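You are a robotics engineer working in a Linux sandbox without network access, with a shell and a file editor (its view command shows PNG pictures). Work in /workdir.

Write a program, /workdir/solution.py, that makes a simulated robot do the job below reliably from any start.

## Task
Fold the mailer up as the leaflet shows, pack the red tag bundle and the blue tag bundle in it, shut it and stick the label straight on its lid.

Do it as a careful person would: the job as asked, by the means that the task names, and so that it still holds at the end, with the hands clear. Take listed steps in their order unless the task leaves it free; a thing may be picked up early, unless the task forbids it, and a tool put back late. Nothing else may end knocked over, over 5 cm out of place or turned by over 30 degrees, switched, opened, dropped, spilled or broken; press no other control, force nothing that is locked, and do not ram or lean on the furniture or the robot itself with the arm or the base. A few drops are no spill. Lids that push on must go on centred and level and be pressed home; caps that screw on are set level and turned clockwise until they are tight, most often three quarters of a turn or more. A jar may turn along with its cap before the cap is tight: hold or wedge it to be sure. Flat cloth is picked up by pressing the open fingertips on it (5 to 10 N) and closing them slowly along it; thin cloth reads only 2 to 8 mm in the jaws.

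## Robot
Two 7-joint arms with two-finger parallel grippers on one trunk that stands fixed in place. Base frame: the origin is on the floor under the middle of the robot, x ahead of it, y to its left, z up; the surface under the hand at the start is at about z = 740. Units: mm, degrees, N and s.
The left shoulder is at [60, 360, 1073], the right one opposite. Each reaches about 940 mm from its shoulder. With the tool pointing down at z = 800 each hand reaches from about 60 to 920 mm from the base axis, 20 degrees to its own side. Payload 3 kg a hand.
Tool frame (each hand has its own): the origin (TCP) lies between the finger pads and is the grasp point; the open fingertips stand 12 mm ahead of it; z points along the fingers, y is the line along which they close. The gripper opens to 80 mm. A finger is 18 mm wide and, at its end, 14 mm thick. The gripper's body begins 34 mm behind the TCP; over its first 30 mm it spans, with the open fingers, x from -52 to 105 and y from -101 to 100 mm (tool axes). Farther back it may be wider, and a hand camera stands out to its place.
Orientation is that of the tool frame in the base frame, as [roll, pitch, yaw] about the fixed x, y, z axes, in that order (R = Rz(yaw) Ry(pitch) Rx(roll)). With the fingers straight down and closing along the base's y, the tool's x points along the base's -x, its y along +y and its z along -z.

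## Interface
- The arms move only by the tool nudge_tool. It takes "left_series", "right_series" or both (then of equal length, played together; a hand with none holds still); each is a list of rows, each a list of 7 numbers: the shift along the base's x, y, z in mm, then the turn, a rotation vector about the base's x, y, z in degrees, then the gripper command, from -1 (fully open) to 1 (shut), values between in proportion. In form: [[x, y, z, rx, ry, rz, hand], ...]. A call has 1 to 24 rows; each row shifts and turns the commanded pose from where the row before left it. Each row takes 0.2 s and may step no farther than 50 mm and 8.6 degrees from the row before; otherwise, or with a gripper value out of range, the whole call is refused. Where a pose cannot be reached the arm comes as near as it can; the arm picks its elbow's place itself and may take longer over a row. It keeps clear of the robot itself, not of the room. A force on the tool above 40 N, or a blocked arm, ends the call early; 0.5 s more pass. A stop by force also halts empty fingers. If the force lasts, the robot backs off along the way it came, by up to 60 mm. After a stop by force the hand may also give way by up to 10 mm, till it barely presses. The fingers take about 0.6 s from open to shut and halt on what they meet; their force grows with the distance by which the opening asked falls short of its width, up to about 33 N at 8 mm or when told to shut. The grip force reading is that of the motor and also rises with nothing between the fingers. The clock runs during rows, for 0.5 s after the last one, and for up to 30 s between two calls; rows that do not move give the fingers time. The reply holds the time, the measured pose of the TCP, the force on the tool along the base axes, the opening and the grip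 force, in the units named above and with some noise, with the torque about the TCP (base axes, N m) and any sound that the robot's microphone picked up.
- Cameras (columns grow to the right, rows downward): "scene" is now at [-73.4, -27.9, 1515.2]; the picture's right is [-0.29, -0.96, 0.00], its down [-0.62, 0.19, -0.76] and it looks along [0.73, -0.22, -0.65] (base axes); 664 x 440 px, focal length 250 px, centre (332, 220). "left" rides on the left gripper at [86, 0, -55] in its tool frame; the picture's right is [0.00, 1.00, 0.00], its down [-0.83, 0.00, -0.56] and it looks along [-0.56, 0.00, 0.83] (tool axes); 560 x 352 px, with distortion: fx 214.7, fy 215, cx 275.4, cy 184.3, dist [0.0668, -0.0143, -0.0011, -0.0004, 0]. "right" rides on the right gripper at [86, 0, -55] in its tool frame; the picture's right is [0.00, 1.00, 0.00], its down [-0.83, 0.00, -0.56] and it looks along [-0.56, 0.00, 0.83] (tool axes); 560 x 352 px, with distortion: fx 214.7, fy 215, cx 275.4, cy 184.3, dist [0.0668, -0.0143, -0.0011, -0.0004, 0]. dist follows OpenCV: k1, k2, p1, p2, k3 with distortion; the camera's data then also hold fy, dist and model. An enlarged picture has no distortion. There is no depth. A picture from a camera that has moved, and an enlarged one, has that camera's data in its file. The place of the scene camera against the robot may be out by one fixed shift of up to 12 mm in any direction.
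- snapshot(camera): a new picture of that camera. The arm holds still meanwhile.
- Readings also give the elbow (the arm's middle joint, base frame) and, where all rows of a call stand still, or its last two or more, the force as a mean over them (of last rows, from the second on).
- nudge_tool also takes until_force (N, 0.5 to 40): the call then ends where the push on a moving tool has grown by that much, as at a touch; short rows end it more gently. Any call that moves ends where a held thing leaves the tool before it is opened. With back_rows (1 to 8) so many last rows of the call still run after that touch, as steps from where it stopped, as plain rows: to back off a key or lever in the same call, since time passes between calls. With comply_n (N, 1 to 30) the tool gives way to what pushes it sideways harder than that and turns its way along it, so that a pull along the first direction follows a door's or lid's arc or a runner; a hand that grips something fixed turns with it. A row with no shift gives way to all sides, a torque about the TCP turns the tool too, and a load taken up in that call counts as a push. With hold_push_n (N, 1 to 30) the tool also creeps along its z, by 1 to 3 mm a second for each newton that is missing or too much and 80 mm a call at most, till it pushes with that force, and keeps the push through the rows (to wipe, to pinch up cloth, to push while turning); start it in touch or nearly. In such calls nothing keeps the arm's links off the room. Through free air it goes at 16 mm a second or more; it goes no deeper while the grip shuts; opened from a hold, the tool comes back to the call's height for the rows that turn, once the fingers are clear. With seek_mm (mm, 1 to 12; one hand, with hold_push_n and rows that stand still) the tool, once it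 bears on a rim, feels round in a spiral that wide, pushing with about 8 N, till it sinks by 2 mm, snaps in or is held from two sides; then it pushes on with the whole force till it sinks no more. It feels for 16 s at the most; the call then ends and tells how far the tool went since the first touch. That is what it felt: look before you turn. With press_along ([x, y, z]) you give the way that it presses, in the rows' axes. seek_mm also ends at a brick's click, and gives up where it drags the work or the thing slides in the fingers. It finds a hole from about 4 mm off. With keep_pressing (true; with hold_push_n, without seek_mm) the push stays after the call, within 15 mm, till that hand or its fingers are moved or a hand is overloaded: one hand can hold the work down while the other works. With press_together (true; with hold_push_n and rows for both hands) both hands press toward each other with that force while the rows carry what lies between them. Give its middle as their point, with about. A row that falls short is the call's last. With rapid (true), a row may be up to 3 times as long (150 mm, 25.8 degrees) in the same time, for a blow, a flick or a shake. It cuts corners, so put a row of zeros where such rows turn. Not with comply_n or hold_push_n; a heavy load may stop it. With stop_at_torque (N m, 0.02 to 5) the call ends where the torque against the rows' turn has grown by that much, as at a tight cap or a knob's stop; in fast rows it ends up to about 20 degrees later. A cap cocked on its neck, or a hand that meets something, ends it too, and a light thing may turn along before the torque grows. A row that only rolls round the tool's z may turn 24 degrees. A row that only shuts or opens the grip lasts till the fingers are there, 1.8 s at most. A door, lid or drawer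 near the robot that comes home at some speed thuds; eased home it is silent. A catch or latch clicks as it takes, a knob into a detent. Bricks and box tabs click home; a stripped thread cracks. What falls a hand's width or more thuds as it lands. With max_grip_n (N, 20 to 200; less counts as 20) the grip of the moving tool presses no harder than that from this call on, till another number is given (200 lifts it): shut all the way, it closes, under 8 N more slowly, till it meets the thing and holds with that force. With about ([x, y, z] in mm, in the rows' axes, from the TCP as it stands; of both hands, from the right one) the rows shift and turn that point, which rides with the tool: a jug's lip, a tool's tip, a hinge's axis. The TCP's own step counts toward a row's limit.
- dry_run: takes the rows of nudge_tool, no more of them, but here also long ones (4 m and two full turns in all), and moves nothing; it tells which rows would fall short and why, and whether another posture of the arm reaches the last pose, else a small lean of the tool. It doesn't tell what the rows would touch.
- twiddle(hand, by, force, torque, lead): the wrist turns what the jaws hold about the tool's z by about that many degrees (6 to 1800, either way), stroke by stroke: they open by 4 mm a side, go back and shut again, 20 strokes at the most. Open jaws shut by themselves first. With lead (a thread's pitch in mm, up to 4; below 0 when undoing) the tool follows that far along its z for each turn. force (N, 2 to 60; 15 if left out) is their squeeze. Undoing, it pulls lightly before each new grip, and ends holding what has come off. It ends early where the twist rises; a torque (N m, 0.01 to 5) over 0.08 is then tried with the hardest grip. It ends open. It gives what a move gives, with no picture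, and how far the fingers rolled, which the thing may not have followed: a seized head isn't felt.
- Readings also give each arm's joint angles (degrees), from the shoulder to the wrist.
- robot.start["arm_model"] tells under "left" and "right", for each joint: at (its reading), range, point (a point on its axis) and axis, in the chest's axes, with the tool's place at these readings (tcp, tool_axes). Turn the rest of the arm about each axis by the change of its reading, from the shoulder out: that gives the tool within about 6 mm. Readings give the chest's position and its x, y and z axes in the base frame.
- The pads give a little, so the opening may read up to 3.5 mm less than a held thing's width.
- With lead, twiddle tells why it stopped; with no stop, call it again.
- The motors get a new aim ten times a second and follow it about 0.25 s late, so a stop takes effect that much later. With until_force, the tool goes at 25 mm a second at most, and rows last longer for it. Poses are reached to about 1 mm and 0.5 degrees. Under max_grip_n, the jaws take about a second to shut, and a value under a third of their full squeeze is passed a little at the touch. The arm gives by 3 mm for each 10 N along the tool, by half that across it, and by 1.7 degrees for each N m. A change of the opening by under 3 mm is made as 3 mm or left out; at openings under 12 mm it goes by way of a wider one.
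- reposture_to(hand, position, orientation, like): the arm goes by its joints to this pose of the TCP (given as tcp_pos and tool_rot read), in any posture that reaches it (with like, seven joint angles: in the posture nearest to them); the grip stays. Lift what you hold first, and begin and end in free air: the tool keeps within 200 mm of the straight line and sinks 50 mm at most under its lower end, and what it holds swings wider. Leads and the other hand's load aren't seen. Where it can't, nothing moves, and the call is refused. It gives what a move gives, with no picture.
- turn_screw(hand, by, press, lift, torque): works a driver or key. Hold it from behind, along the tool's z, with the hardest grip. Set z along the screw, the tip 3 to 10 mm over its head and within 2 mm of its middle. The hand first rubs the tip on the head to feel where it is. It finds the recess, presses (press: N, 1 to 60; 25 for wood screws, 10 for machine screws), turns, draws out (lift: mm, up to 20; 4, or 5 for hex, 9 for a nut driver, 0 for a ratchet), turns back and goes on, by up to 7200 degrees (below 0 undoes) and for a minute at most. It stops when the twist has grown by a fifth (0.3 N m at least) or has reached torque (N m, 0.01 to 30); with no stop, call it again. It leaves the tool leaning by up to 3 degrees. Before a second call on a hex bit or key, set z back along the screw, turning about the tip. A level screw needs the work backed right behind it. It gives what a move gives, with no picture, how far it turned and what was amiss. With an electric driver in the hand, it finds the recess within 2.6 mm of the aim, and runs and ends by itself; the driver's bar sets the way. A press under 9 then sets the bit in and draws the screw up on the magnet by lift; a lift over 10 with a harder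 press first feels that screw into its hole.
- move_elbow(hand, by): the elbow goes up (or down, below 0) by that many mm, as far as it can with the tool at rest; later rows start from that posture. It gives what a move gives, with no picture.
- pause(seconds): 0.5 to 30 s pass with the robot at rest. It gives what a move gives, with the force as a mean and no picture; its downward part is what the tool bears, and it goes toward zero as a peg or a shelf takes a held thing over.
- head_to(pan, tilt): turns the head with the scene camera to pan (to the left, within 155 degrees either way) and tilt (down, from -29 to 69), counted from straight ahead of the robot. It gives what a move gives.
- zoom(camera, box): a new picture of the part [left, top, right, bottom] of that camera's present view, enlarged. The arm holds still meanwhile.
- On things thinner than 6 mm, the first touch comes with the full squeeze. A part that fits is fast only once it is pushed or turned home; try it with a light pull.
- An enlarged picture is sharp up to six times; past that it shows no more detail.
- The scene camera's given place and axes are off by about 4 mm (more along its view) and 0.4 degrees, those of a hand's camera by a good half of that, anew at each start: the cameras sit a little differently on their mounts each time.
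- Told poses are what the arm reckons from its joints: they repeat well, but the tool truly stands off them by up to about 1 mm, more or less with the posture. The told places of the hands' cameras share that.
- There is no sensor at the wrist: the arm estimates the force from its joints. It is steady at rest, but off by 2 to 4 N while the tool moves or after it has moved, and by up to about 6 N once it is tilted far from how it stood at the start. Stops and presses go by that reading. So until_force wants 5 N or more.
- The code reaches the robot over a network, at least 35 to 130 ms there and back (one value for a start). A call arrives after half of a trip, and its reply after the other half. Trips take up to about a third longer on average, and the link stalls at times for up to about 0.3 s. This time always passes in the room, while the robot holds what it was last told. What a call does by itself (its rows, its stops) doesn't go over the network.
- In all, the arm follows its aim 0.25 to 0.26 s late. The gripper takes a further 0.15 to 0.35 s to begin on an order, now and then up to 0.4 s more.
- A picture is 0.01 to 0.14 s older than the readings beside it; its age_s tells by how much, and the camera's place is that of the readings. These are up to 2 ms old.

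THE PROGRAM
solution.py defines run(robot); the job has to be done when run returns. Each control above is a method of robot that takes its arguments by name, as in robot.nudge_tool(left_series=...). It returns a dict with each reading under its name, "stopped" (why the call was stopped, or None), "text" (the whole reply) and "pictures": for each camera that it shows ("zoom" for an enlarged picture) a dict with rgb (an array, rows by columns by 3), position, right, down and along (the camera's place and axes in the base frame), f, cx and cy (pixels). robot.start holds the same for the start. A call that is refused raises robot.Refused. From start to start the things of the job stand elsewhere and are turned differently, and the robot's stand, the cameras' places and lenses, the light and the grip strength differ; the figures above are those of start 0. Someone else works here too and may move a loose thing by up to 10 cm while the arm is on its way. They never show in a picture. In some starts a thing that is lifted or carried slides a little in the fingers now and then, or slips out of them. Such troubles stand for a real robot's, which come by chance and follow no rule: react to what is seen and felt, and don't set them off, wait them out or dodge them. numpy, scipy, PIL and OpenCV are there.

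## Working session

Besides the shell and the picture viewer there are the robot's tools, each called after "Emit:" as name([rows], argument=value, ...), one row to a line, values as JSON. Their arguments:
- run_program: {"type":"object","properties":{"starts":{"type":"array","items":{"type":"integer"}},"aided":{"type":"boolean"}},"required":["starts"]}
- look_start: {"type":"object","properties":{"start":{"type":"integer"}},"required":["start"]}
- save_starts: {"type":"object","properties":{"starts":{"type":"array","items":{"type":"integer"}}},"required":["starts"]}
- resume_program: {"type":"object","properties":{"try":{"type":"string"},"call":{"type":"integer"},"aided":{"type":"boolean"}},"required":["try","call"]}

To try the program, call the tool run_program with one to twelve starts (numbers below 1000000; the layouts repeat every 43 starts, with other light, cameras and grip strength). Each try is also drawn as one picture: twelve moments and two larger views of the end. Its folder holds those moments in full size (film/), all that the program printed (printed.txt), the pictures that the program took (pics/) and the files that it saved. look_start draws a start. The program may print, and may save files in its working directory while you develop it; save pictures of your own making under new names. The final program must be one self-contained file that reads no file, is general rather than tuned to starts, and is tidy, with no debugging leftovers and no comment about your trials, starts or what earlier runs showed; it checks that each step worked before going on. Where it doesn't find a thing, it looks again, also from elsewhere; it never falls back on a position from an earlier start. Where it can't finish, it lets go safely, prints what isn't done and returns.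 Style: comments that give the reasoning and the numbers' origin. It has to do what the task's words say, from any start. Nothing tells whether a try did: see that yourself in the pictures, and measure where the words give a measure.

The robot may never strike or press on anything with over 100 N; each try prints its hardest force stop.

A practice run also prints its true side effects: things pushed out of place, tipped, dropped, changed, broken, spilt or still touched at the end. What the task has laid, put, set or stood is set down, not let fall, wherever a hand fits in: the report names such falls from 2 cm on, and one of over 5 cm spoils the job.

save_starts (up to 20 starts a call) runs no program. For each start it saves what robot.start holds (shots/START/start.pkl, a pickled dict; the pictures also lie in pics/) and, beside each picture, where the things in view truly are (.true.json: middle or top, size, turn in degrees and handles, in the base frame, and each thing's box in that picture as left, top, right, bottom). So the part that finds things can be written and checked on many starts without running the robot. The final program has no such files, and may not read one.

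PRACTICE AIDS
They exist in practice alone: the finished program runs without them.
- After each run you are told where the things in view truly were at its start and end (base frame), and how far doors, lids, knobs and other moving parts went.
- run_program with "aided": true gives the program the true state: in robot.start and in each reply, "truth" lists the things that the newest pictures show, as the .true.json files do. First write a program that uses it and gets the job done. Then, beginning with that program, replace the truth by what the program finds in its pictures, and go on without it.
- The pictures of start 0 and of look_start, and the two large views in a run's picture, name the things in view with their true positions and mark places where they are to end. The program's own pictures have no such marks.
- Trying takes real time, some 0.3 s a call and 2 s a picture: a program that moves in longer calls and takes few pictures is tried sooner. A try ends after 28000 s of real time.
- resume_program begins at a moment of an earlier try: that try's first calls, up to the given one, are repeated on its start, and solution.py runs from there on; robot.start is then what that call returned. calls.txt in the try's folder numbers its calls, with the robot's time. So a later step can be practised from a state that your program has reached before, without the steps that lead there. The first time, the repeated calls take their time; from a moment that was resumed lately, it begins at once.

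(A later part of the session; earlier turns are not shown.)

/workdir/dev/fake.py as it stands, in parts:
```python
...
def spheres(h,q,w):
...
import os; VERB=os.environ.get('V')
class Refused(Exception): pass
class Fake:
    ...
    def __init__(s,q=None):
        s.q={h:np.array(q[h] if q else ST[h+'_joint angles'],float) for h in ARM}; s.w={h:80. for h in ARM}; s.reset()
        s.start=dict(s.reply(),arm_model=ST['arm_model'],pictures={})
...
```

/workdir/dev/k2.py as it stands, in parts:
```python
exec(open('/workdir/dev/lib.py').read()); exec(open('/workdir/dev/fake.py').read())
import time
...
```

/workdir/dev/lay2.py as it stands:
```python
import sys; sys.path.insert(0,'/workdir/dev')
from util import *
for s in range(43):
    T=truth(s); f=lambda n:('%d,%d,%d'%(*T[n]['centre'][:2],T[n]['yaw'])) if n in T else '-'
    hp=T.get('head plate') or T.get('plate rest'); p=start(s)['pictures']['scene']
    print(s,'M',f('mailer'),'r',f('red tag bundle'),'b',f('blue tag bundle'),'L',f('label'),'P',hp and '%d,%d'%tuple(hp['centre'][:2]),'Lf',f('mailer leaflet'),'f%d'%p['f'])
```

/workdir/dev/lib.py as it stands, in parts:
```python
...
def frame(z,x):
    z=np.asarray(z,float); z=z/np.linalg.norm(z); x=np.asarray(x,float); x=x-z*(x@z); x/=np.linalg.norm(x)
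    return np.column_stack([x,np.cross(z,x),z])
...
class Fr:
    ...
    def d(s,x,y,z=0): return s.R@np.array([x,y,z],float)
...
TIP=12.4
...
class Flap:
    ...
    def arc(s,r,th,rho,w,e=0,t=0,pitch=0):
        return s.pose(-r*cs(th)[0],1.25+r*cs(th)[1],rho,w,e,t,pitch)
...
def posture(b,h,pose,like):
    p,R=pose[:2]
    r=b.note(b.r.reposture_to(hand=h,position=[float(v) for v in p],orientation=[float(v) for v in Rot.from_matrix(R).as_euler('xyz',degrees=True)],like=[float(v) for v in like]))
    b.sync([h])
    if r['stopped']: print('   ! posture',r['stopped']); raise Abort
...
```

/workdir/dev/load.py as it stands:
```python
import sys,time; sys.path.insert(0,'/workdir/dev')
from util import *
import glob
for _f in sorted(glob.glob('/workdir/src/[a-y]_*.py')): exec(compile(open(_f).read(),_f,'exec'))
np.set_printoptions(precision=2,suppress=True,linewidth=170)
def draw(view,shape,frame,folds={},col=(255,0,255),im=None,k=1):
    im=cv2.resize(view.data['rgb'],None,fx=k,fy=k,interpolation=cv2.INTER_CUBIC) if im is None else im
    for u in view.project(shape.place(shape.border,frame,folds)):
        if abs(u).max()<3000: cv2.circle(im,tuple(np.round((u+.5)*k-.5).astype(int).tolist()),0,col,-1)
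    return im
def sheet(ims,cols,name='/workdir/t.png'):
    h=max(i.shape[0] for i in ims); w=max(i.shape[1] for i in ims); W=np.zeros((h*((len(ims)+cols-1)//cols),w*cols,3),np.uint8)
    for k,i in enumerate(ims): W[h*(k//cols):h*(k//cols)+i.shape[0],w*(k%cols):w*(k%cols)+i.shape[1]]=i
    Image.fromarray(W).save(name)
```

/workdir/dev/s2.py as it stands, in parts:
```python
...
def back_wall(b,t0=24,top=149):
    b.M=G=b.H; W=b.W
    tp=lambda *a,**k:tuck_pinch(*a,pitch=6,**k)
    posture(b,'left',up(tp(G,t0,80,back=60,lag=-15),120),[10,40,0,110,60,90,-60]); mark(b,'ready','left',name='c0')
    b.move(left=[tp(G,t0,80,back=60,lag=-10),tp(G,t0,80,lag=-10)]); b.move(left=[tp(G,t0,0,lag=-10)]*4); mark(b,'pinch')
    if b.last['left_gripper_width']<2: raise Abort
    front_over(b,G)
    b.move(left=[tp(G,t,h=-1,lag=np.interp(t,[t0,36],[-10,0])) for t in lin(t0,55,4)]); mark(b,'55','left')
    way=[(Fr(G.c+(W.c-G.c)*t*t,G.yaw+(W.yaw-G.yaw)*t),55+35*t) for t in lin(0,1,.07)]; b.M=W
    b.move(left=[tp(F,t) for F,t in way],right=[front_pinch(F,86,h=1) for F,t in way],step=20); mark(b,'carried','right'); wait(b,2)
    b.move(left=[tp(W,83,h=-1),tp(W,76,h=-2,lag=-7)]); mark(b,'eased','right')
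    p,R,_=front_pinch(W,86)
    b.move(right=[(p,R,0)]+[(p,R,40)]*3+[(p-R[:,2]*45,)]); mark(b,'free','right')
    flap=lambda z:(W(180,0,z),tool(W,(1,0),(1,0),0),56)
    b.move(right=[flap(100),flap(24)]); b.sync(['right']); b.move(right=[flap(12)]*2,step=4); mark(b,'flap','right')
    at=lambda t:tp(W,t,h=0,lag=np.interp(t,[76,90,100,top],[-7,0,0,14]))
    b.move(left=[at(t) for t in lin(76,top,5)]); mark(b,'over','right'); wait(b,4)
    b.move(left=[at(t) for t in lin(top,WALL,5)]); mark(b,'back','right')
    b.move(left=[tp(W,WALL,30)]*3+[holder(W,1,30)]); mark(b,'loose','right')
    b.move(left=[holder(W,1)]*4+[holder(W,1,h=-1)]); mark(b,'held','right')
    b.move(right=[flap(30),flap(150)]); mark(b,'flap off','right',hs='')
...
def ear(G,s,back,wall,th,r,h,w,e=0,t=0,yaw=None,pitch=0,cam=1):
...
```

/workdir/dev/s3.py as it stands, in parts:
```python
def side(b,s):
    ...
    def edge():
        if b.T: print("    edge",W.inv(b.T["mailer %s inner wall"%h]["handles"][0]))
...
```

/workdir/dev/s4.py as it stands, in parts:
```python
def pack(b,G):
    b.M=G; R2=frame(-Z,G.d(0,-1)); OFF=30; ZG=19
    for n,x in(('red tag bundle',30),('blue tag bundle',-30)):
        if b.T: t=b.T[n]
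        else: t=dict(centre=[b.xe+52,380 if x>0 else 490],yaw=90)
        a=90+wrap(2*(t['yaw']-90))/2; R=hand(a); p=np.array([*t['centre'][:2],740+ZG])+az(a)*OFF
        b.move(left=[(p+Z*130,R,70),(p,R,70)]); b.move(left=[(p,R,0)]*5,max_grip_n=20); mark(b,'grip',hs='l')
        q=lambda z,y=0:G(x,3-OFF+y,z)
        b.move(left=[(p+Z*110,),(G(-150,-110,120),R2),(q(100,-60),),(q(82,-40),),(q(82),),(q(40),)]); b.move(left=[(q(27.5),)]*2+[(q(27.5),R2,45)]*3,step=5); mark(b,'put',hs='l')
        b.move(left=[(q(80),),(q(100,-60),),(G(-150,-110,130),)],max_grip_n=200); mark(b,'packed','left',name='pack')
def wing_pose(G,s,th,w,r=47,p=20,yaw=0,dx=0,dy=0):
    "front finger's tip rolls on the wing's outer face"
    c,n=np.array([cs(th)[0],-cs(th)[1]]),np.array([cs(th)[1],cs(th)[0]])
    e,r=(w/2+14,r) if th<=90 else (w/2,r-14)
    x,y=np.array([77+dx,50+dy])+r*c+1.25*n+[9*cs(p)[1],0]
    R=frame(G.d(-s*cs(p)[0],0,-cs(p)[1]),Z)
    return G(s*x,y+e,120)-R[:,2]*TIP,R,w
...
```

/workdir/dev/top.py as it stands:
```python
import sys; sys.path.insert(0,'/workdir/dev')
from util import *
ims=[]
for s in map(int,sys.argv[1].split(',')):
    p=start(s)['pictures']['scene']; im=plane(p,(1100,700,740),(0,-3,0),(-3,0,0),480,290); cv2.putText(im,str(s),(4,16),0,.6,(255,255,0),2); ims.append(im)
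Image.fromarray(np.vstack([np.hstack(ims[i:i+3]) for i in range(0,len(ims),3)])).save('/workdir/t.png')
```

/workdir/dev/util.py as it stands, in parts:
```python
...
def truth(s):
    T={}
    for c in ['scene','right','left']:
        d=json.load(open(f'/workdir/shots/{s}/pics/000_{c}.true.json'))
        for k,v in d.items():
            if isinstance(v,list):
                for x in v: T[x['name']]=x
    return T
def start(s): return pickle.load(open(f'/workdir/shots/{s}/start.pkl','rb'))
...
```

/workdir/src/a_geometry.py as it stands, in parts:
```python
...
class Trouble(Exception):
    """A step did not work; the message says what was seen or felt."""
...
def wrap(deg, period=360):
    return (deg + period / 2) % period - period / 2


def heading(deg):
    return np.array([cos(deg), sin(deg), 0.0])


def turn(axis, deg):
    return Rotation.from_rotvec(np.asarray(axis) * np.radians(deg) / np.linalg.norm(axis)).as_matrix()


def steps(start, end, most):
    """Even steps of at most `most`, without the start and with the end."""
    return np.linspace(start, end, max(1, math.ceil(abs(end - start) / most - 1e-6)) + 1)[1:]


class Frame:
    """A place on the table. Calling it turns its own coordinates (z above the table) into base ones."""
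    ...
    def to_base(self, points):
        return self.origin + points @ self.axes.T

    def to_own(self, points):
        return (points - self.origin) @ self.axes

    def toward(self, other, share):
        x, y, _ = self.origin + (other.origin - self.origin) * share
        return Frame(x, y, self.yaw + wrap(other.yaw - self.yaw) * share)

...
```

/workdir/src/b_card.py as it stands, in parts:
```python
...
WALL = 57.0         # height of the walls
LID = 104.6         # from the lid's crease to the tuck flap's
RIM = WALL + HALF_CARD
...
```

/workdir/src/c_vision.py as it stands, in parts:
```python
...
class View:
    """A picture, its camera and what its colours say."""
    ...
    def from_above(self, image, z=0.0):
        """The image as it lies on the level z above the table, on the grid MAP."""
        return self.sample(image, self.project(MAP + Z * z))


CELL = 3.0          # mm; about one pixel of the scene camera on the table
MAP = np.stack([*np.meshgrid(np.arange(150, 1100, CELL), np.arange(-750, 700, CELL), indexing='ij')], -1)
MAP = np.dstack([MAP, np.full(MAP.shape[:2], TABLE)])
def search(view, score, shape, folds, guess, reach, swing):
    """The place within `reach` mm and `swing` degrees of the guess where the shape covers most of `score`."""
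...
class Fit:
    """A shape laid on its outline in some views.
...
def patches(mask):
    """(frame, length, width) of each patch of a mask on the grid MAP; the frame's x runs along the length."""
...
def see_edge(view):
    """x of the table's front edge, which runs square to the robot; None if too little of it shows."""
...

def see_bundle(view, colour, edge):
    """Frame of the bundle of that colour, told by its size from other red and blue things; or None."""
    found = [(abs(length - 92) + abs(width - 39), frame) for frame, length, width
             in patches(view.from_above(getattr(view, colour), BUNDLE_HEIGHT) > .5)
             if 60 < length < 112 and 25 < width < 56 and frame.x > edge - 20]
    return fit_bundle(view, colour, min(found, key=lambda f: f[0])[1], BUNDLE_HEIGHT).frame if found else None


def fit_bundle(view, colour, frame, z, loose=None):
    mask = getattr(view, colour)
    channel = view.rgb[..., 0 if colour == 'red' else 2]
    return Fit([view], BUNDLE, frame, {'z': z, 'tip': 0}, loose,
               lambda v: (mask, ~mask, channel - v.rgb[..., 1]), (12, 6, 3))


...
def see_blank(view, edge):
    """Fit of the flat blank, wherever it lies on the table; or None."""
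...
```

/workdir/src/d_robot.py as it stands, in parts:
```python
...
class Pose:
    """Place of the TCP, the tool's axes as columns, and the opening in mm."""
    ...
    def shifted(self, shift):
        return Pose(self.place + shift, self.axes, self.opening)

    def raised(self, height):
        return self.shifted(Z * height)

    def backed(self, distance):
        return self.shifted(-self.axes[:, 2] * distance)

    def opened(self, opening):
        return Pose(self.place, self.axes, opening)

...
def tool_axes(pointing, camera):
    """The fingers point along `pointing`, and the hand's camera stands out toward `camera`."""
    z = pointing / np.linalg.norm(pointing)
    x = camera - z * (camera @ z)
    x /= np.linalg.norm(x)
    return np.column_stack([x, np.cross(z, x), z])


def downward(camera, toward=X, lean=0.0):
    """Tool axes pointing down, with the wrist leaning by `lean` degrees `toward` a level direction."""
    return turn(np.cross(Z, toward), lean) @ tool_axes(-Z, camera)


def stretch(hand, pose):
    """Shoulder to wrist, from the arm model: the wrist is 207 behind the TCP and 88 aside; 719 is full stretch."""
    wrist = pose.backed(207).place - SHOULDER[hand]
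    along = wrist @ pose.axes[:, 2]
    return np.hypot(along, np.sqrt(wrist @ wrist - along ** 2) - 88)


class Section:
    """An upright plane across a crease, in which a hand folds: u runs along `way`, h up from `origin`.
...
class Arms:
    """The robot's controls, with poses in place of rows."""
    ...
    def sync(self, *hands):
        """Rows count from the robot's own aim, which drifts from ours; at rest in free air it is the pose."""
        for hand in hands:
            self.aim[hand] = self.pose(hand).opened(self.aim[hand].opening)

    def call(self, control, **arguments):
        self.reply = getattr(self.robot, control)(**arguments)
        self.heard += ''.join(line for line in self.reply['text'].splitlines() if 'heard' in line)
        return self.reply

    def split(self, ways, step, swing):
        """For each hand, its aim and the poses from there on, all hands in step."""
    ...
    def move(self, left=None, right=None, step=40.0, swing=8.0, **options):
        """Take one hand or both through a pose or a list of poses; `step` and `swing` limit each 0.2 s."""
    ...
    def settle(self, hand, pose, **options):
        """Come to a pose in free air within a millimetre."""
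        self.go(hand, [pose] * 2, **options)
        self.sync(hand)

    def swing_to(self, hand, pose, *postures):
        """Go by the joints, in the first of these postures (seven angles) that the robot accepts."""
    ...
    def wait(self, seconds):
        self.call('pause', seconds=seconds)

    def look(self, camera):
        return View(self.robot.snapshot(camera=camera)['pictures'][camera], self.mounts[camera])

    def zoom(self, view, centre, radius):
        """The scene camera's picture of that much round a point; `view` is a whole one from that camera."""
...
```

```bash
cd /workdir; python3 dev/lay2.py; python3 dev/top.py 0,5,17,25,34,9; python3 -c "
import pickle;d=pickle.load(open('/tmp/lay.pkl','rb'));print(type(d));print(d[0] if isinstance(d,(list,dict)) else d)"; python3 -c "
import sys;sys.path.insert(0,'dev')
from util import *
for k,v in truth(9).items(): print(k,{a:b for a,b in v.items() if a not in('name','box')})" | cut -c1-250
```

```text
0 M 629,4,-129 r 679,325,60 b 569,293,33 L 594,-340,-71 P None Lf - f250
1 M 617,-200,-105 r 562,92,98 b 708,180,-44 L 648,-492,-115 P None Lf - f319
2 M 529,-86,-103 r 472,291,-146 b 621,186,-72 L 677,-467,-72 P 590,447 Lf - f263
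3 M 592,-66,5 r 485,238,-124 b 722,290,-43 L 659,-448,-98 P None Lf - f329
4 M 590,-105,-78 r 648,121,127 b 782,101,-89 L 657,-557,-91 P 690,347 Lf - f297
5 M 506,-82,-97 r 572,227,-21 b 689,254,-158 L 613,-294,-110 P None Lf - f254
6 M 514,-87,114 r 412,217,177 b 592,102,129 L 405,-515,-73 P None Lf - f253
7 M 459,-136,-71 r 502,280,-11 b 687,122,-141 L 555,-459,-71 P None Lf - f318
8 M 511,-70,-59 r 380,292,126 b 573,160,-167 L 498,-342,-102 P None Lf - f289
9 M 561,-145,-88 r 630,182,-117 b 755,134,-159 L 728,-439,-119 P None Lf - f288
10 M 591,-193,-83 r 522,95,-54 b 682,113,-79 L 638,-460,-109 P 640,397 Lf - f300
11 M 531,-202,-71 r 472,177,-171 b 695,124,130 L 686,-556,-75 P 590,347 Lf - f250
12 M 640,-126,-131 r 571,217,125 b 614,116,2 L 730,-439,-91 P None Lf - f343
13 M 601,-265,-90 r 561,92,62 b 674,244,-38 L 753,-452,-121 P 690,347 Lf - f321
14 M 596,-138,43 r 702,124,107 b 470,174,-55 L 474,-522,-96 P None Lf - f296
15 M 495,-106,-112 r 471,216,-68 b 621,164,-43 L 668,-434,-115 P 540,447 Lf - f269
16 M 454,-128,-113 r 639,157,-139 b 460,121,-161 L 579,-456,-55 P 540,397 Lf - f281
17 M 592,-167,-101 r 693,151,84 b 815,-2,145 L 795,-522,-74 P None Lf - f292
18 M 502,-82,-65 r 694,129,-178 b 525,309,-39 L 539,-425,-73 P None Lf - f318
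19 M 513,-108,-99 r 701,250,-53 b 696,105,29 L 675,-418,-94 P None Lf - f263
20 M 573,-86,36 r 493,199,-7 b 580,300,-168 L 637,-421,-64 P 590,447 Lf - f253
21 M 592,-59,-55 r 517,329,54 b 534,224,-152 L 560,-412,-80 P None Lf - f269
22 M 395,-186,-79 r 385,119,-170 b 538,240,-139 L 590,-419,-106 P None Lf - f313
23 M 581,-50,-130 r 550,184,43 b 762,236,78 L 595,-436,-70 P None Lf - f265
24 M 598,-170,21 r 581,275,1 b 615,190,23 L 559,-483,-64 P None Lf - f309
25 M 594,1,-111 r 866,290,-177 b 770,162,-175 L 591,-361,-103 P None Lf - f297
26 M 698,-137,88 r 575,274,-75 b 555,92,-35 L 488,-504,-115 P None Lf - f261
27 M 488,-134,76 r 499,140,61 b 663,161,-44 L 439,-499,-62 P None Lf - f291
28 M 503,-114,-146 r 615,179,125 b 448,304,102 L 506,-463,-108 P None Lf - f289
29 M 576,-16,-60 r 516,302,23 b 661,292,-96 L 725,-357,-51 P 640,447 Lf - f316
30 M 413,-104,-43 r 339,216,-159 b 463,331,-8 L 497,-407,-81 P None Lf 771,5,-91 f323
31 M 608,-138,46 r 538,344,-116 b 716,241,-28 L 608,-415,-101 P None Lf - f248
32 M 653,-91,39 r 558,207,-74 b 763,221,-38 L 772,-404,-94 P 640,397 Lf - f259
33 M 642,30,157 r 541,202,-155 b 670,255,73 L 650,-345,-120 P 590,497 Lf - f291
34 M 488,-69,-65 r 451,339,71 b 739,232,16 L 650,-268,-83 P 540,497 Lf - f331
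35 M 684,-133,6 r 765,275,85 b 541,167,-75 L 618,-477,-61 P None Lf - f301
36 M 616,-176,-109 r 648,236,-16 b 697,64,-164 L 563,-539,-69 P 640,397 Lf - f283
37 M 568,-24,-107 r 760,146,-170 b 622,377,-140 L 598,-354,-58 P None Lf - f248
38 M 437,-99,-55 r 378,174,42 b 551,240,172 L 624,-447,-115 P None Lf - f258
39 M 521,-156,-102 r 504,138,-29 b 681,197,-118 L 515,-558,-86 P 540,347 Lf - f336
40 M 467,-119,-80 r 501,184,-70 b 618,142,135 L 606,-386,-109 P None Lf - f329
41 M 588,-147,139 r 427,151,-23 b 625,184,-13 L 595,-363,-110 P None Lf - f314
42 M 466,-177,-30 r 552,198,-15 b 406,190,-63 L 420,-399,-106 P None Lf - f272
<class 'dict'>
(np.float64(383.9862310360819), array([[ 835.84304218,  232.97103101],
       [ 835.84304218,  235.97103101],
       [ 835.84304218,  238.97103101],
       ...,
       [ 943.84304218, -322.02896899],
       [ 943.84304218, -319.02896899],
       [ 943.84304218, -316.02896899]], shape=(792, 2)))
mailer {'centre': [561.0, -145.0, 741.0], 'size': [176.0, 108.0, 3.0], 'yaw': -88.0, 'tilt': 0, 'foot_top_z': [740.0, 743.0]}
red tag bundle {'centre': [630.0, 182.0, 748.0], 'size': [92.0, 39.0, 17.0], 'yaw': -117.0, 'tilt': 0, 'foot_top_z': [740.0, 757.0]}
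mailer inside {'top': [565.0, -145.0, 743.0], 'size': [132.0, 81.0], 'yaw': -88.0}
blue tag bundle {'centre': [755.0, 134.0, 748.0], 'size': [92.0, 39.0, 17.0], 'yaw': -159.0, 'tilt': 0, 'foot_top_z': [740.0, 757.0]}
label {'centre': [728.0, -439.0, 815.0], 'size': [60.0, 85.0, 0.0], 'yaw': -119.0, 'tilt': 0, 'foot_top_z': [814.0, 816.0]}
mailer right back ear {'centre': [646.0, -251.0, 741.0], 'handles': [[642.0, -270.0, 741.0]], 'moves': 'turns', 'axis': [-1.0, -0.03, 0.0], 'pivot': [647.0, -228.0, 741.0], 'now': 0.0, 'shut_open': [90.0, 0.0]}
mailer right wall top {'centre': [566.0, -294.0, 741.0], 'moves': 'turns', 'axis': [-1.0, -0.03, 0.0], 'pivot': [566.0, -291.0, 741.0], 'now': 0.0, 'shut_open': [90.0, 0.0]}
mailer right inner wall {'centre': [567.0, -326.0, 741.0], 'handles': [[567.0, -346.0, 741.0]], 'moves': 'turns', 'axis': [-1.0, -0.03, 0.0], 'pivot': [566.0, -298.0, 741.0], 'now': 0.0, 'shut_open': [90.0, 0.0]}
mailer right outer wall {'centre': [565.0, -262.0, 741.0], 'moves': 'turns', 'axis': [-1.0, -0.03, 0.0], 'pivot': [564.0, -234.0, 741.0], 'now': -0.0, 'shut_open': [90.0, 0.0]}
mailer right lid wing {'centre': [728.0, -238.0, 741.0], 'handles': [[740.0, -257.0, 741.0]], 'moves': 'turns', 'axis': [-1.0, -0.03, 0.0], 'pivot': [725.0, -217.0, 741.0], 'now': 0.0, 'shut_open': [90.0, 0.0]}
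mailer right front ear {'centre': [483.0, -257.0, 741.0], 'handles': [[488.0, -275.0, 741.0]], 'moves': 'turns', 'axis': [-1.0, -0.03, 0.0], 'pivot': [481.0, -233.0, 741.0], 'now': -0.0, 'shut_open': [90.0, 0.0]}
mailer back wall {'centre': [644.0, -143.0, 741.0], 'moves': 'turns', 'axis': [0.03, -1.0, 0.0], 'pivot': [615.0, -144.0, 741.0], 'now': -0.0, 'shut_open': [90.0, 0.0]}
label feeder {'centre': [764.0, -458.0, 777.0], 'size': [120.0, 118.0, 75.0], 'yaw': -119.0, 'tilt': 0, 'foot_top_z': [740.0, 815.0]}
mailer lid {'centre': [724.0, -140.0, 741.0], 'moves': 'turns', 'axis': [0.03, -1.0, 0.0], 'pivot': [672.0, -142.0, 741.0], 'now': -0.0, 'shut_open': [90.0, 0.0]}
mailer left inner wall {'centre': [555.0, 35.0, 741.0], 'handles': [[555.0, 55.0, 741.0]], 'moves': 'turns', 'axis': [1.0, 0.03, 0.0], 'pivot': [556.0, 7.0, 741.0], 'now': 0.0, 'shut_open': [90.0, 0.0]}
mailer front wall {'centre': [479.0, -148.0, 741.0], 'moves': 'turns', 'axis': [-0.03, 1.0, 0.0], 'pivot': [507.0, -147.0, 741.0], 'now': 0.0, 'shut_open': [90.0, 0.0]}
```

View /workdir/t.png

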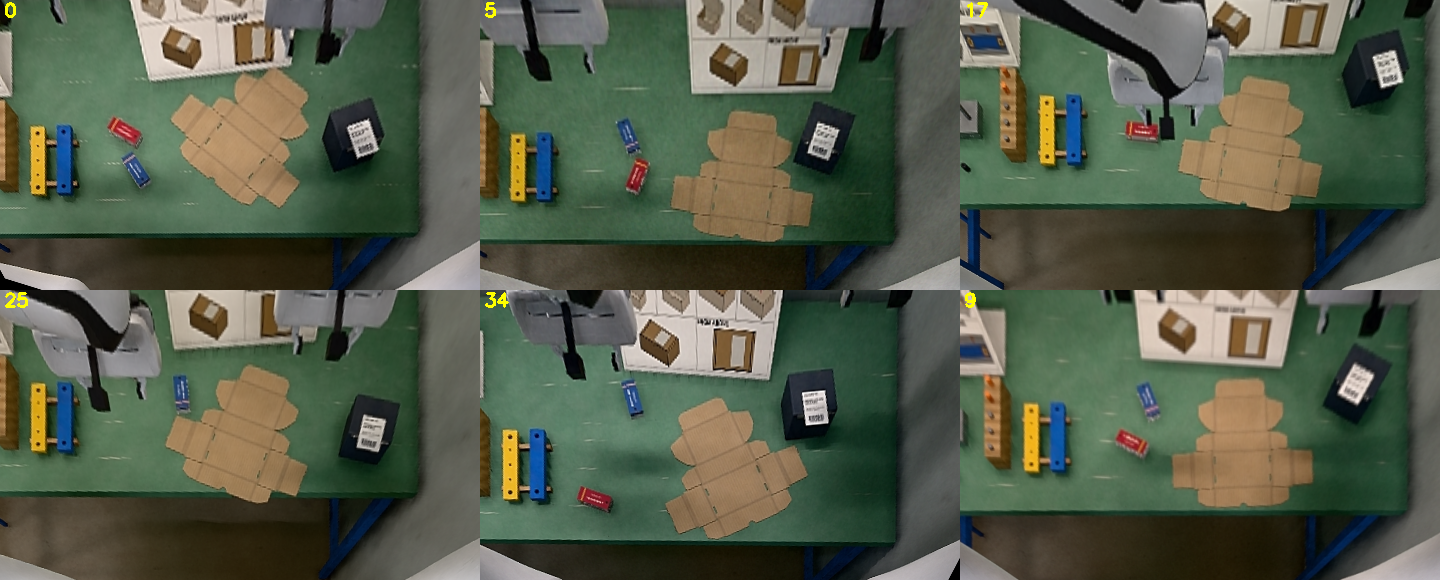

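```bash
cd /workdir; cat > /tmp/a.py <<'E'
exec(open('/workdir/dev/load.py').read())
import pickle
L=pickle.load(open('/tmp/lay.pkl','rb'))
P=np.array([[*start(s)['left_tcp_pos'],*start(s)['right_tcp_pos']] for s in range(43)])
print(P.min(0),P.max(0))
print({tuple(np.round(start(s)[h+'_tool_rot'])) for s in range(43) for h in HANDS})
o=[]
for s in range(43):
    e,p=L[s]; e=285+50*round((e-285)/50); p=np.array(p); q=p[abs(p[:,1])<330]
    o.append('%d:%d,%d,(%d..%d)'%(s,e,q[:,0].min()-e,p[:,1].min(),p[:,1].max()))
print(' '.join(o))
names=set()
for s in range(43):
    for k,v in truth(s).items():
        if not k.startswith('mailer ') and k not in names or k=='mailer leaflet': names.add(k); print(s,k,v['centre'],v.get('size'),v.get('foot_top_z'))
E
python3 /tmp/a.py
```

```text
[ 407.    44.5  978.6  436.2 -400.7  975.8] [ 686.7  349.8 1083.2  626.7 -156.9 1083.5]
{(np.float64(-180.0), np.float64(0.0), np.float64(180.0)), (np.float64(180.0), np.float64(0.0), np.float64(-180.0)), (np.float64(180.0), np.float64(0.0), np.float64(180.0)), (np.float64(-180.0), np.float64(0.0), np.float64(-180.0))}
0:385,450,(-325..274) 1:435,333,(-373..280) 2:385,446,(-234..221) 3:385,332,(-387..266) 4:485,404,(-366..278) 5:385,437,(-381..77) 6:285,360,(-381..-6) 7:335,439,(-391..37) 8:285,456,(-191..258) 9:435,334,(-385..250) 10:435,333,(-324..257) 11:385,447,(-385..268) 12:485,416,(-386..267) 13:485,450,(-376..43) 14:385,438,(-258..239) 15:335,415,(-243..221) 16:335,332,(-308..270) 17:485,333,(-384..269) 18:385,333,(-390..257) 19:385,333,(-395..258) 20:385,345,(-366..272) 21:385,366,(-399..254) 22:285,460,(-387..203) 23:435,452,(-389..258) 24:435,333,(-238..268) 25:485,334,(-378..272) 26:385,435,(-271..184) 27:285,337,(-289..265) 28:335,450,(-283..244) 29:435,455,(-286..202) 30:185,480,(-218..228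) 31:385,333,(-394..259) 32:435,337,(-355..256) 33:385,446,(-354..101) 34:335,481,(-181..265) 35:435,343,(-377..249) 36:435,457,(-384..152) 37:435,441,(-295..271) 38:285,343,(-354..257) 39:335,331,(-369..245) 40:285,411,(-321..140) 41:335,332,(-372..203) 42:335,339,(-376..274)
0 mailer [629.0, 4.0, 741.0] [176.0, 108.0, 3.0] [740.0, 743.0]
0 red tag bundle [679.0, 325.0, 748.0] [92.0, 39.0, 17.0] [740.0, 757.0]
0 blue tag bundle [569.0, 293.0, 748.0] [92.0, 39.0, 17.0] [740.0, 757.0]
0 label [594.0, -340.0, 815.0] [60.0, 85.0, 0.0] [814.0, 816.0]
0 label feeder [632.0, -327.0, 777.0] [120.0, 118.0, 75.0] [740.0, 815.0]
2 head plate [590.0, 447.0, 758.0] [194.0, 40.0, 12.0] [752.0, 764.0]
4 plate rest [690.0, 386.0, 746.0] [140.0, 132.0, 12.0] [740.0, 752.0]
29 stripper plate [640.0, 525.0, 756.0] [194.0, 40.0, 8.0] [752.0, 760.0]
30 mailer leaflet [771.0, 5.0, 873.0] [420.0, 193.0, 265.0] [740.0, 1005.0]
```

```bash
cd /workdir; python3 - <<'E'
import re
p='src/c_vision.py'; s=open(p).read()
s=s.replace('''def see_bundle(view, colour, edge):
    """Frame of the bundle of that colour, told by its size from other red and blue things; or None."""
    found = [(abs(length - 92) + abs(width - 39), frame) for frame, length, width
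             in patches(view.from_above(getattr(view, colour), BUNDLE_HEIGHT) > .5)
             if 60 < length < 112 and 25 < width < 56 and frame.x > edge - 20]
    return fit_bundle(view, colour, min(found, key=lambda f: f[0])[1], BUNDLE_HEIGHT).frame if found else None
''','''def see_leaflet(view, edge):
    """x of the nearest point of the leaflet, the one white patch much larger than the label; or infinity."""
    before_robot = (MAP[..., 0] > edge + 100) & (abs(MAP[..., 1]) < 320)
    labels, count = ndimage.label(ndimage.binary_opening((view.from_above(view.paper) > .5) & before_robot, np.ones((3, 3))))
    return min([np.inf, *(MAP[labels == k][:, 0].min() for k in range(1, count + 1)
                          if (labels == k).sum() * CELL ** 2 > 12000)])


def see_bundles(view, colour, edge):
    """Frames of the patches on the table that have a bundle's colour and size, the likeliest first."""
    found = [(abs(length - 92) + abs(width - 39), frame) for frame, length, width
             in patches(view.from_above(getattr(view, colour), BUNDLE_HEIGHT) > .5)
             if 60 < length < 112 and 25 < width < 56 and frame.x > edge - 20]
    return [fit_bundle(view, colour, frame, BUNDLE_HEIGHT).frame for _, frame in sorted(found, key=lambda f: f[0])]
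''')
open(p,'w').write(s)
E
cat > src/e_job.py <<'E'
# ------------------------------------------------------------------ the job

REST = {'left': (470, 470), 'right': (470, -370)}
# Joint angles that lead reposture_to into the wanted posture. The arms are mirror images, so one
# set serves both. They come from the arm model, chosen to keep the joints off their limits.
AT_REST = (-12, -10, 0, 140, 0, 50, -12)
AT_TUCK = (21, 15, 2, 124, 38, 26, -82)
AT_ANCHOR = (-5, 46, 29, 105, 35, 40, -119)
SIDE = {'right': 1, 'left': -1}
OTHER = {'right': 'left', 'left': 'right'}
GRIP_X = 50.0       # the front wall and the tuck flap are pinched this far from the middle
BUNDLE_GRIP = 20    # N; the lightest grip that the robot offers


class Bench:
    """What is known about the table, and the ways to find out."""

    def __init__(self, robot):
        self.arms = Arms(robot)
        self.box, self.folds, self.bundles = None, {}, {}
        self.edge = self.leaflet = self.label = self.whole_view = None

    def rest(self, hand, height=290):
        self.arms.swing_to(hand, Pose((*REST[hand], TABLE + height), downward(-X), 80), AT_REST)

    def overview(self):
        """The work area from the head; hands that are 460 mm up hide none of it."""
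        for hand in HANDS:
            self.rest(hand, 460)
        if self.whole_view is None:
            self.arms.call('head_to', pan=0, tilt=48)
            self.whole_view = self.arms.look('scene')
        return self.arms.zoom(self.whole_view, np.array([580, -40, TABLE]), 680)

    def hand_views(self):
        """Pictures from both hands that cover the work area between them."""
        for hand, y, camera in (('left', 330, Y), ('right', -330, -Y), ('left', 330, -X), ('right', -330, -X)):
            self.rest(hand)
            self.arms.go(hand, Pose((500, y, TABLE + 290), downward(camera), 80))
            view = self.arms.look(hand)
            self.rest(hand)
            yield view

    def seek(self, what, see, view=None):
        """The first thing that `see` finds, from the head or else from the hands."""
        found = see(view or self.overview())
        views = self.hand_views()
        while not found:
            view = next(views, None)
            if view is None:
                raise Trouble(f'the {what} is nowhere to be seen')
            found = see(view)
        return found

    def seek_blank(self, view=None):
        self.box = self.seek('flat mailer', lambda v: see_blank(v, self.edge), view).frame

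    def seek_bundle(self, colour, view=None):
        # Farther left than the left hand's resting place stand other red and blue things.
        self.bundles[colour] = self.seek(colour + ' bundle', lambda v: next(
            (frame for frame in see_bundles(v, colour, self.edge) if frame.y < 560), None), view)

    def survey(self):
        view = self.overview()
        self.edge = self.seek("table's edge", see_edge, view)
        self.leaflet = see_leaflet(view, self.edge)
        self.seek_blank(view)
        self.label = self.seek('label', see_label, view)
        for colour in ('red', 'blue'):
            self.seek_bundle(colour, view)
        # The head's camera may be out by 20 mm, a hand's by a quarter of that.
        self.edge = see_edge(next(self.hand_views())) or self.edge

    def calibrate(self):
        """Find how each hand's camera sits, from the flat blank seen with the hand turned two ways."""
        views = []
        for hand in HANDS:
            for camera in (-SIDE[hand] * Y, -X):
                self.arms.go(hand, [Pose(self.box(0, 40, 170) + 30 * camera, downward(camera), 80)] * 2)
                views.append(self.arms.look(hand))
            self.rest(hand)
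        fit = Fit(views, MAILER, self.box, mounts=('left', 'left', 'right', 'right'))
        if fit.support < 600 or fit.bare > .02:
            raise Trouble('the blank did not lie still for the cameras')
        self.box = fit.frame
        self.arms.mounts.update(fit.mounts)

    def measure(self, hand, **loose):
        """Bring the mailer's place and the named folds up to date from where that hand is."""
        loose = {name.replace('_', ' '): spread for name, spread in loose.items()}
        # A fold that has been worked is known to a few degrees; an untouched one is flat.
        loose = {**{name: 3 for name in self.folds}, **loose}
        folds = {name: self.folds.get(name, 0) for name in loose}
        fit = Fit([self.arms.look(hand)], MAILER, self.box, folds, loose, reaches=(24, 12, 6, 3, 2))
        if fit.support < 40 or fit.bare > .1:
            raise Trouble('the mailer is not as it should be by now')
        self.box, self.folds = fit.frame, fit.folds
        return fit


class Bundles(Bench):
    """Moving the tag bundles."""

    def bundle_grip(self, bundle, offset):
        """The left hand's grip across a bundle, `offset` from its middle toward the camera's end."""
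        bearing = np.degrees(np.arctan2(*(bundle.origin - SHOULDER['left'])[1::-1]))
        # The last joint is in the middle of its range with the camera 140 degrees round from the arm.
        camera = heading(bearing + 140 + wrap(bundle.yaw - bearing - 140, 180))
        for lean in (0, 8, 15, 22):     # a far bundle is reached with the wrist leaning back
            axes = downward(camera, camera * np.sign(camera @ -heading(bearing)), lean)
            pose = Pose(bundle(0, 0, 5 + TIP * cos(lean) + 9 * sin(lean)) + camera * offset, axes, 70)
            if max(stretch('left', pose), stretch('left', pose.raised(120))) < 700:
                break
        return pose

    def holds_bundle(self):
        return 32 < self.arms.opening('left') < 46

    def take_bundle(self, colour, offset):
        """Pick it up; gives the grip as it would be with the bundle lying at the base's origin."""
        arms = self.arms
        for _ in range(5):
            arms.settle('left', self.bundle_grip(self.bundles[colour], offset).raised(120))
            near = [frame for frame in see_bundles(arms.look('left'), colour, self.edge)
                    if frame.gap(self.bundles[colour], 0) < 150]
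            if not near:
                self.seek_bundle(colour)
                continue
            moved, self.bundles[colour] = near[0].gap(self.bundles[colour], 0), near[0]
            if moved > 25:      # look once more from right above it
                continue
            grip = self.bundle_grip(near[0], offset)
            arms.go('left', [grip.raised(70), grip.raised(30)])
            arms.go('left', [grip] * 2, step=10)
            arms.grip('left', 0, 5, max_grip_n=BUNDLE_GRIP)
            if self.holds_bundle():
                yaw = near[0].yaw + 180 * (grip.axes[:, 0] @ near[0].way(1, 0) < 0)
                own = Frame(near[0].x, near[0].y, yaw)
                return Pose(own.to_own(grip.place), own.axes.T @ grip.axes, 0)
            self.drop_grip(70)
        raise Trouble(f'the {colour} bundle could not be gripped')

    @staticmethod
    def carrying(grip, frame, height):
        """The hand's pose that has the bundle at that frame, with its underside so high."""
        return Pose(frame.to_base(grip.place) + Z * height, frame.axes @ grip.axes, 0)

    def drop_grip(self, opening):
        self.arms.grip('left', opening)
        self.arms.go('left', self.arms.aim['left'].raised(120), max_grip_n=200)

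    def park_bundles(self):
        """Set both bundles down along the table's edge, to the left of where the mailer is folded."""
        slots = [Frame(self.edge + 52, y, 90) for y in (490, 380)]
        for colour, slot in zip(sorted(self.bundles, key=lambda c: self.bundles[c].gap(slots[1], 0)), slots):
            for _ in range(4):
                grip = self.take_bundle(colour, 0)
                # Low, so that a slip is harmless, but over the other bundle; first to the edge, then along it.
                way = [self.arms.aim['left'].raised(26),
                       self.carrying(grip, Frame(slot.x, min(self.bundles[colour].y, slot.y), 90), 26),
                       self.carrying(grip, slot, 26)]
                self.arms.go('left', way, step=30)
                if self.holds_bundle():
                    self.arms.go('left', [self.carrying(grip, slot, .5)] * 2, step=6)
                    self.drop_grip(60)
                    self.bundles[colour] = slot
                    break
                self.drop_grip(60)
                self.seek_bundle(colour)
            else:
                raise Trouble(f'the {colour} bundle keeps slipping out')

    def pack(self, colour, x):
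        """Lay a bundle on the mailer's floor, lengthwise from front to back, at that x."""
        arms, box = self.arms, self.box
        # Gripped near its front end, the hand stays clear of the lid.
        grip = self.take_bundle(colour, 30)
        at = lambda x, y, z: self.carrying(grip, Frame(*box(x, y)[:2], box.yaw - 90), z)
        arms.go('left', [arms.aim['left'].raised(26), at(-190, -30, 26), at(-150, -70, 80), at(x, -57, 80)], step=30)
        arms.go('left', [at(x, -37, 65), at(x, 3, 65), at(x, 3, 22)], step=20)
        arms.go('left', [at(x, 3, 8.5)] * 2, step=5)
        arms.grip('left', 45)
        arms.go('left', [at(x, 3, 62).opened(45), at(x, -57, 82).opened(45), at(-150, -77, 110).opened(45)], max_grip_n=200)


def front_pinch(box, fold, opening=0, height=0, tip=0):
    """The right hand's pinch on the front wall; `tip` raises the floor about the back crease."""
    crease = box(GRIP_X, DEPTH - 2 * DEPTH * cos(tip), height + 2 * DEPTH * sin(tip))
    return Section(crease, box.way(0, 1), box.way(1, 0)).arc(47, fold, fold - 90, opening)


def tuck_pinch(box, hand, fold, opening=0, height=0, back=0, lag=0, pitch=6, x=GRIP_X):
    """A pinch 40 mm up the tuck flap, with the back wall and the lid in one plane at `fold`.

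    The flap trails that plane by `lag` degrees; `back` withdraws the hand along the flap.
    """
    s = SIDE[hand]
    section = Section(box(s * x, DEPTH, height), box.way(0, -1), box.way(s, 0))
    u = -(WALL + LID) * cos(fold) - (40 + back) * cos(fold - lag)
    h = (WALL + LID) * sin(fold) + (40 + back) * sin(fold - lag)
    return section.pose(u, h + HALF_CARD, fold - lag - 90, opening, pitch=pitch)


def holder(box, hand, opening=0, height=0):
    """The pinch that holds the lid upright, with the wrist leaning away from the other hand."""
    return tuck_pinch(box, hand, 90.5, opening, height, lag=-3.5, pitch=25)


def ear_pose(box, hand, end, wall, fold, radius, height, opening, across=0, ahead=0, yaw=None, pitch=0):
    """A tool point (see Section.pose) on an ear, `radius` from its crease and `height` up the wall.

    `end` is 1 for the back wall and -1 for the front one, which stands at `wall` degrees.
    """
    s, yaw = SIDE[hand], fold if yaw is None else yaw
    up = box.way(0, end * cos(wall), sin(wall))
    along = lambda a: box.way(s * cos(a), -end * sin(wall) * sin(a), cos(wall) * sin(a))
    axes = tool_axes(-up * cos(pitch) - along(yaw) * sin(pitch), end * along(yaw))
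    point = box(85 * s, DEPTH * end, HALF_CARD) + up * height + along(fold) * radius
    return Pose(point - along(yaw - 90) * across - axes[:, 2] * ahead, axes, opening)


def wall_grip(box, hand, opening=0, height=44):
    return Pose(box(85 * SIDE[hand], -8, height), downward(box.way(0, -1)), opening)


class Folding(Bundles):
    """Folding the blank into an open box.

    A crease keeps about two thirds of what it is bent beyond 14 degrees, so whatever has to
    stand by itself is bent well past its place and then let back.
    """

    def pinches(self, hand, what):
        if not 1.5 < self.arms.opening(hand) < 6:       # the card reads 2.8 mm, empty jaws 0
            raise Trouble(f'the {hand} hand has not got the {what}')

    def stations(self):
        """Where the mailer lies for the first folds, for its right side and for its left side."""
        # 590 mm out, both arms work round it with room to spare; the lid leans back by up to 150 mm.
        x = min(590, self.leaflet - 150)
        # The right hand reaches 335 mm to the right of the mailer, the feeder 75 mm left of the label.
        y = max(0, self.label.y + 370)
        return Frame(490 + (self.edge - 285) * .35, y, -22), Frame(x, y + 50, -72), Frame(x, y - 50, -108)

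    def slide_blank(self, goal, near, straight):
        """Drag the blank with one fingertip pair of each hand until it is that near to the goal."""
        arms = self.arms
        for _ in range(12):
            middle, target = self.box(0, 40), goal(0, 40)     # 105 mm round this point there is card all over
            way, twist = target - middle, wrap(goal.yaw - self.box.yaw)
            if abs(way[0]) < near and abs(way[1]) < 2 * near and abs(twist) < straight:
                return
            # The card lags the fingers by a tenth of the way and a quarter of the turn.
            length = np.linalg.norm(way)
            way *= 1 + min(.1 * length + 4, 12) / max(length, 4)
            twist = np.clip(1.25 * twist + 8 * np.sign(twist) * (abs(twist) > 4), -70, 70) * (abs(twist) > straight / 2)

            def hands(shares, z):
                return {hand: [Pose(middle + way * t - SIDE[hand] * 105 * heading(90 + twist * (t - .5)) + Z * z,
                                    downward(-SIDE[hand] * Y, -SIDE[hand] * Y, 15), 0) for t in shares] for hand in HANDS}

            arms.move(**hands([0, 0], 150))
            if self.follow_blank() > 15:        # it has been moved meanwhile
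                continue
            arms.move(**hands([0, 0], 23))
            arms.sync(*HANDS)
            arms.move(**hands([0, 0], 14.3), step=3)      # 2.5 mm into the card presses with about 8 N
            arms.move(**hands(steps(0, 1, 8 / (length + 105 * abs(np.radians(twist)) + 1)), 14.3))
            arms.move(**hands([1], 25), step=4)
            arms.move(**hands([1, 1], 150))
            turned = Frame(0, 0, self.box.yaw + .75 * twist)
            self.box = Frame(*(middle + .93 * way - turned.way(0, 40))[:2], turned.yaw)
            self.follow_blank()
        raise Trouble('the blank does not slide into place')

    def follow_blank(self):
        """Find the blank under the raised hands; gives how far it lay from where it was thought to."""
        views, guess = [self.arms.look(hand) for hand in HANDS], self.box
        start, _ = search(views[0], views[0].card - views[0].table.astype(float), MAILER, {}, guess, 120, 40)
        fit = Fit(views, MAILER, start)
        if fit.support > 200 and fit.bare < .04:
            self.box = fit.frame
        else:
            self.seek_blank()
        return self.box.gap(guess)

    def bring_to_edge(self):
        """A flat card cannot be pinched off the table, so slide its front wall out over the edge."""
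        # It sweeps a circle of 240 mm radius when it turns, so it is turned where the table is clear.
        clear = Frame(self.edge + 130, 40, self.box.yaw)
        if abs(wrap(self.box.yaw + 90)) > 25:
            self.slide_blank(Frame(*clear(0, -40)[:2], clear.yaw), 40, 180)
            self.slide_blank(Frame(clear.x - 40, clear.y, -90), 60, 30)
        # 35 mm of overhang suits the finger; a front edge farther out than 380 mm leaves the wrist no room.
        self.slide_blank(Frame(min(self.edge - 35, 380) + 111, 94, -90), 7, 7)

    def front_wall(self):
        """Hook the front wall up from below, pinch it, crease it, and take the blank to the first station."""
        arms, box = self.arms, self.box
        section = Section(box(GRIP_X, DEPTH), box.way(0, 1), box.way(1, 0))
        hook = lambda fold, out=0: section.arc(165 + out, fold, -27, 46, -23, TIP - 15)
        hold = lambda z, y=88: Pose(box(-48, y, z), downward(box.way(0, -1), box.way(0, 1), 35), 80)
        arms.swing_to('left', hold(200, 140), (-22, 56, 50, 105, -25, 72, 30))
        arms.swing_to('right', hook(-1, 25).raised(170), (15, 40, 40, 133, -105, 40, 52))
        arms.move(left=[hold(26)] * 2, right=[hook(-1, 25)] * 2)
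        arms.sync(*HANDS)
        arms.move(left=[hold(13)] * 2, right=[hook(-1)] * 2, step=6)
        # With the back wall held down, floor and front wall rise as one, till the jaws can close on them.
        arms.go('right', [hook(fold) for fold in steps(-1, 58, 3)])
        arms.go('right', [front_pinch(box, 63, 20, tip=56)] + [front_pinch(box, 63, tip=56)] * 4)
        self.pinches('right', 'front wall')
        arms.wait(3)
        arms.go('right', [front_pinch(box, 63, tip=tip) for tip in steps(56, 30, 5)])
        arms.go('left', [hold(40, 98), hold(200, 140)])
        self.rest('left')
        # Set the floor down on the table; the last 3 degrees slowly, as a pinched crease is stiff.
        box = Frame(max(box.x, self.edge + 110), box.y, box.yaw)
        arms.go('right', [front_pinch(box, 70, tip=tip) for tip in (30, *steps(30, 3, 5), *steps(3, 0, .75))], step=15)
        arms.go('right', [front_pinch(box, fold) for fold in (*steps(70, 126, 5), *steps(126, 80, 6))])
        self.box, self.folds = self.stations()[0], {'front': 80, 'back': 25, 'lid': 0, 'tuck': 0}
        arms.go('right', [front_pinch(box.toward(self.box, t), 80, height=1) for t in steps(0, 1, .08)], step=20)
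        self.pinches('right', 'front wall')

    def take_lid(self):
        """The first fold has left the back wall and the lid some 25 degrees up: pinch the tuck flap there."""
        arms = self.arms
        arms.swing_to('left', tuck_pinch(self.box, 'left', 24, back=60, lag=-15).raised(120), (10, 40, 0, 110, 60, 90, -60))
        arms.grip('left', 80)
        self.measure('left', back=8)
        at = lambda *rest, **options: tuck_pinch(self.box, 'left', 24, *rest, lag=-10, **options)
        arms.go('left', [at(80, back=60), at(80)])
        arms.grip('left', 0)
        self.pinches('left', 'tuck flap')

    def crease_front(self):
        """The hand cannot roll far enough with the wall pinched, so one fingertip lays it nearly flat."""
        arms, box = self.arms, self.box

        def push(fold, x=-20):
            u, h = -42 * cos(fold) - HALF_CARD * sin(fold), 42 * sin(fold) + HALF_CARD * (1 - cos(fold))
            return Section(box(x, -DEPTH), box.way(0, 1), box.way(1, 0)).pose(u, h, 0, 30, -15, TIP)

        arms.go('right', [front_pinch(box, 75)] + [front_pinch(box, 75, 30)] * 3 + [push(62, GRIP_X), push(62)])
        arms.go('right', [push(fold) for fold in (*steps(62, 125, 6), *steps(125, 164, 3))])
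        arms.wait(2)
        arms.go('right', [push(fold) for fold in steps(164, 72, 7)] + [front_pinch(box, 86, 30)])
        arms.grip('right', 0)
        self.pinches('right', 'front wall')
        self.folds['front'] = 87

    def back_wall(self):
        """Raise the back wall by the tuck flap, on the way to the second station, and crease it there."""
        arms, start, goal = self.arms, self.box, self.stations()[1]
        arms.go('left', [tuck_pinch(start, 'left', fold, height=-1, lag=np.interp(fold, (24, 36), (-10, 0)))
                         for fold in steps(24, 55, 4)])
        way = [(Frame(*start.toward(goal, t * t).origin[:2], start.toward(goal, t).yaw), 55 + 35 * t)
               for t in steps(0, 1, .07)]
        arms.move(left=[tuck_pinch(box, 'left', fold, pitch=6) for box, fold in way],
                  right=[front_pinch(box, 86, height=1) for box, _ in way], step=20)
        self.pinches('left', 'tuck flap')
        arms.wait(2)
        # Ease the crease's spring off, or it would tip the box backward once the front is free.
        arms.go('left', [tuck_pinch(goal, 'left', 83, height=-1), tuck_pinch(goal, 'left', 76, height=-2, lag=-7)])
        self.box, self.folds['back'] = goal, 76
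        arms.go('right', [front_pinch(goal, 86)] + [front_pinch(goal, 86, 40)] * 3 + [front_pinch(goal, 86, 40).backed(45)])
        arms.go('right', [self.over_flap('right', 150)] * 2)
        self.measure('right')
        arms.settle('right', self.over_flap('right', 24))
        arms.go('right', [self.over_flap('right', 12)] * 2, step=4)
        x = -self.box.to_own(arms.pose('left').place)[0]
        at = lambda fold, opening=0: tuck_pinch(self.box, 'left', fold, opening, x=x,
                                                lag=np.interp(fold, (76, 90, 100, 149), (-7, 0, 0, 14)))
        arms.go('left', [at(fold) for fold in steps(76, 149, 5)])
        arms.wait(4)
        arms.go('left', [at(fold) for fold in steps(149, 90, 5)] + [at(90, 30)] * 3 + [holder(self.box, 'left', 30)])
        arms.go('left', [holder(self.box, 'left')] * 4 + [holder(self.box, 'left', height=-1)])
        self.pinches('left', 'tuck flap')
        self.folds['back'] = 90
        arms.go('right', self.over_flap('right', 30))

    def over_flap(self, hand, height):
        """Over the end of that side's flat flap, looking at the box; at 12 mm the fingertips hold it down."""
        s = SIDE[hand]
        return Pose(self.box(180 * s, 0, height), downward(self.box.way(s, 0)), 56)

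    def inspect_side(self, hand, **loose):
        self.arms.go(hand, [self.over_flap(hand, 150)] * 2)
        return self.measure(hand, **loose)

    def ears(self, hand):
        """Turn that side's two ears in; the other hand holds the lid."""
        arms, s = self.arms, SIDE[hand]
        self.inspect_side(hand)
        box = self.box

        def push(fold):
            # The outer finger pushes the back ear. The pitch keeps the hand off the lid and its wing.
            by = lambda folds, values: np.interp(fold, folds, values)
            opening = by((0, 20, 60, 90, 130), (80, 62, 72, 72, 28))
            return ear_pose(box, hand, 1, 88, fold, by((0, 90, 130), (42, 43, 42)), by((0, 20, 45), (24, 32, 36)), opening,
                            opening / 2 - by((90, 130), (HALF_CARD, 7)), 8, np.clip(fold, 0, 90),
                            by((0, 20, 45, 60, 90, 130), (34, 37, 27, 20, 19, 22)))

        outside = push(-18).shifted(box.way(60 * s, 0, 45))
        arms.swing_to(hand, outside.raised(120), (10, 45, 20, 110, -30, 70, -40))
        arms.go(hand, outside)
        arms.settle(hand, push(-18))
        arms.go(hand, [push(fold) for fold in steps(-18, 128, 6)])
        arms.wait(4)
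        arms.go(hand, [push(fold) for fold in steps(128, 70, 10)] + [push(70).shifted(box.way(10 * s, -30, 90))])
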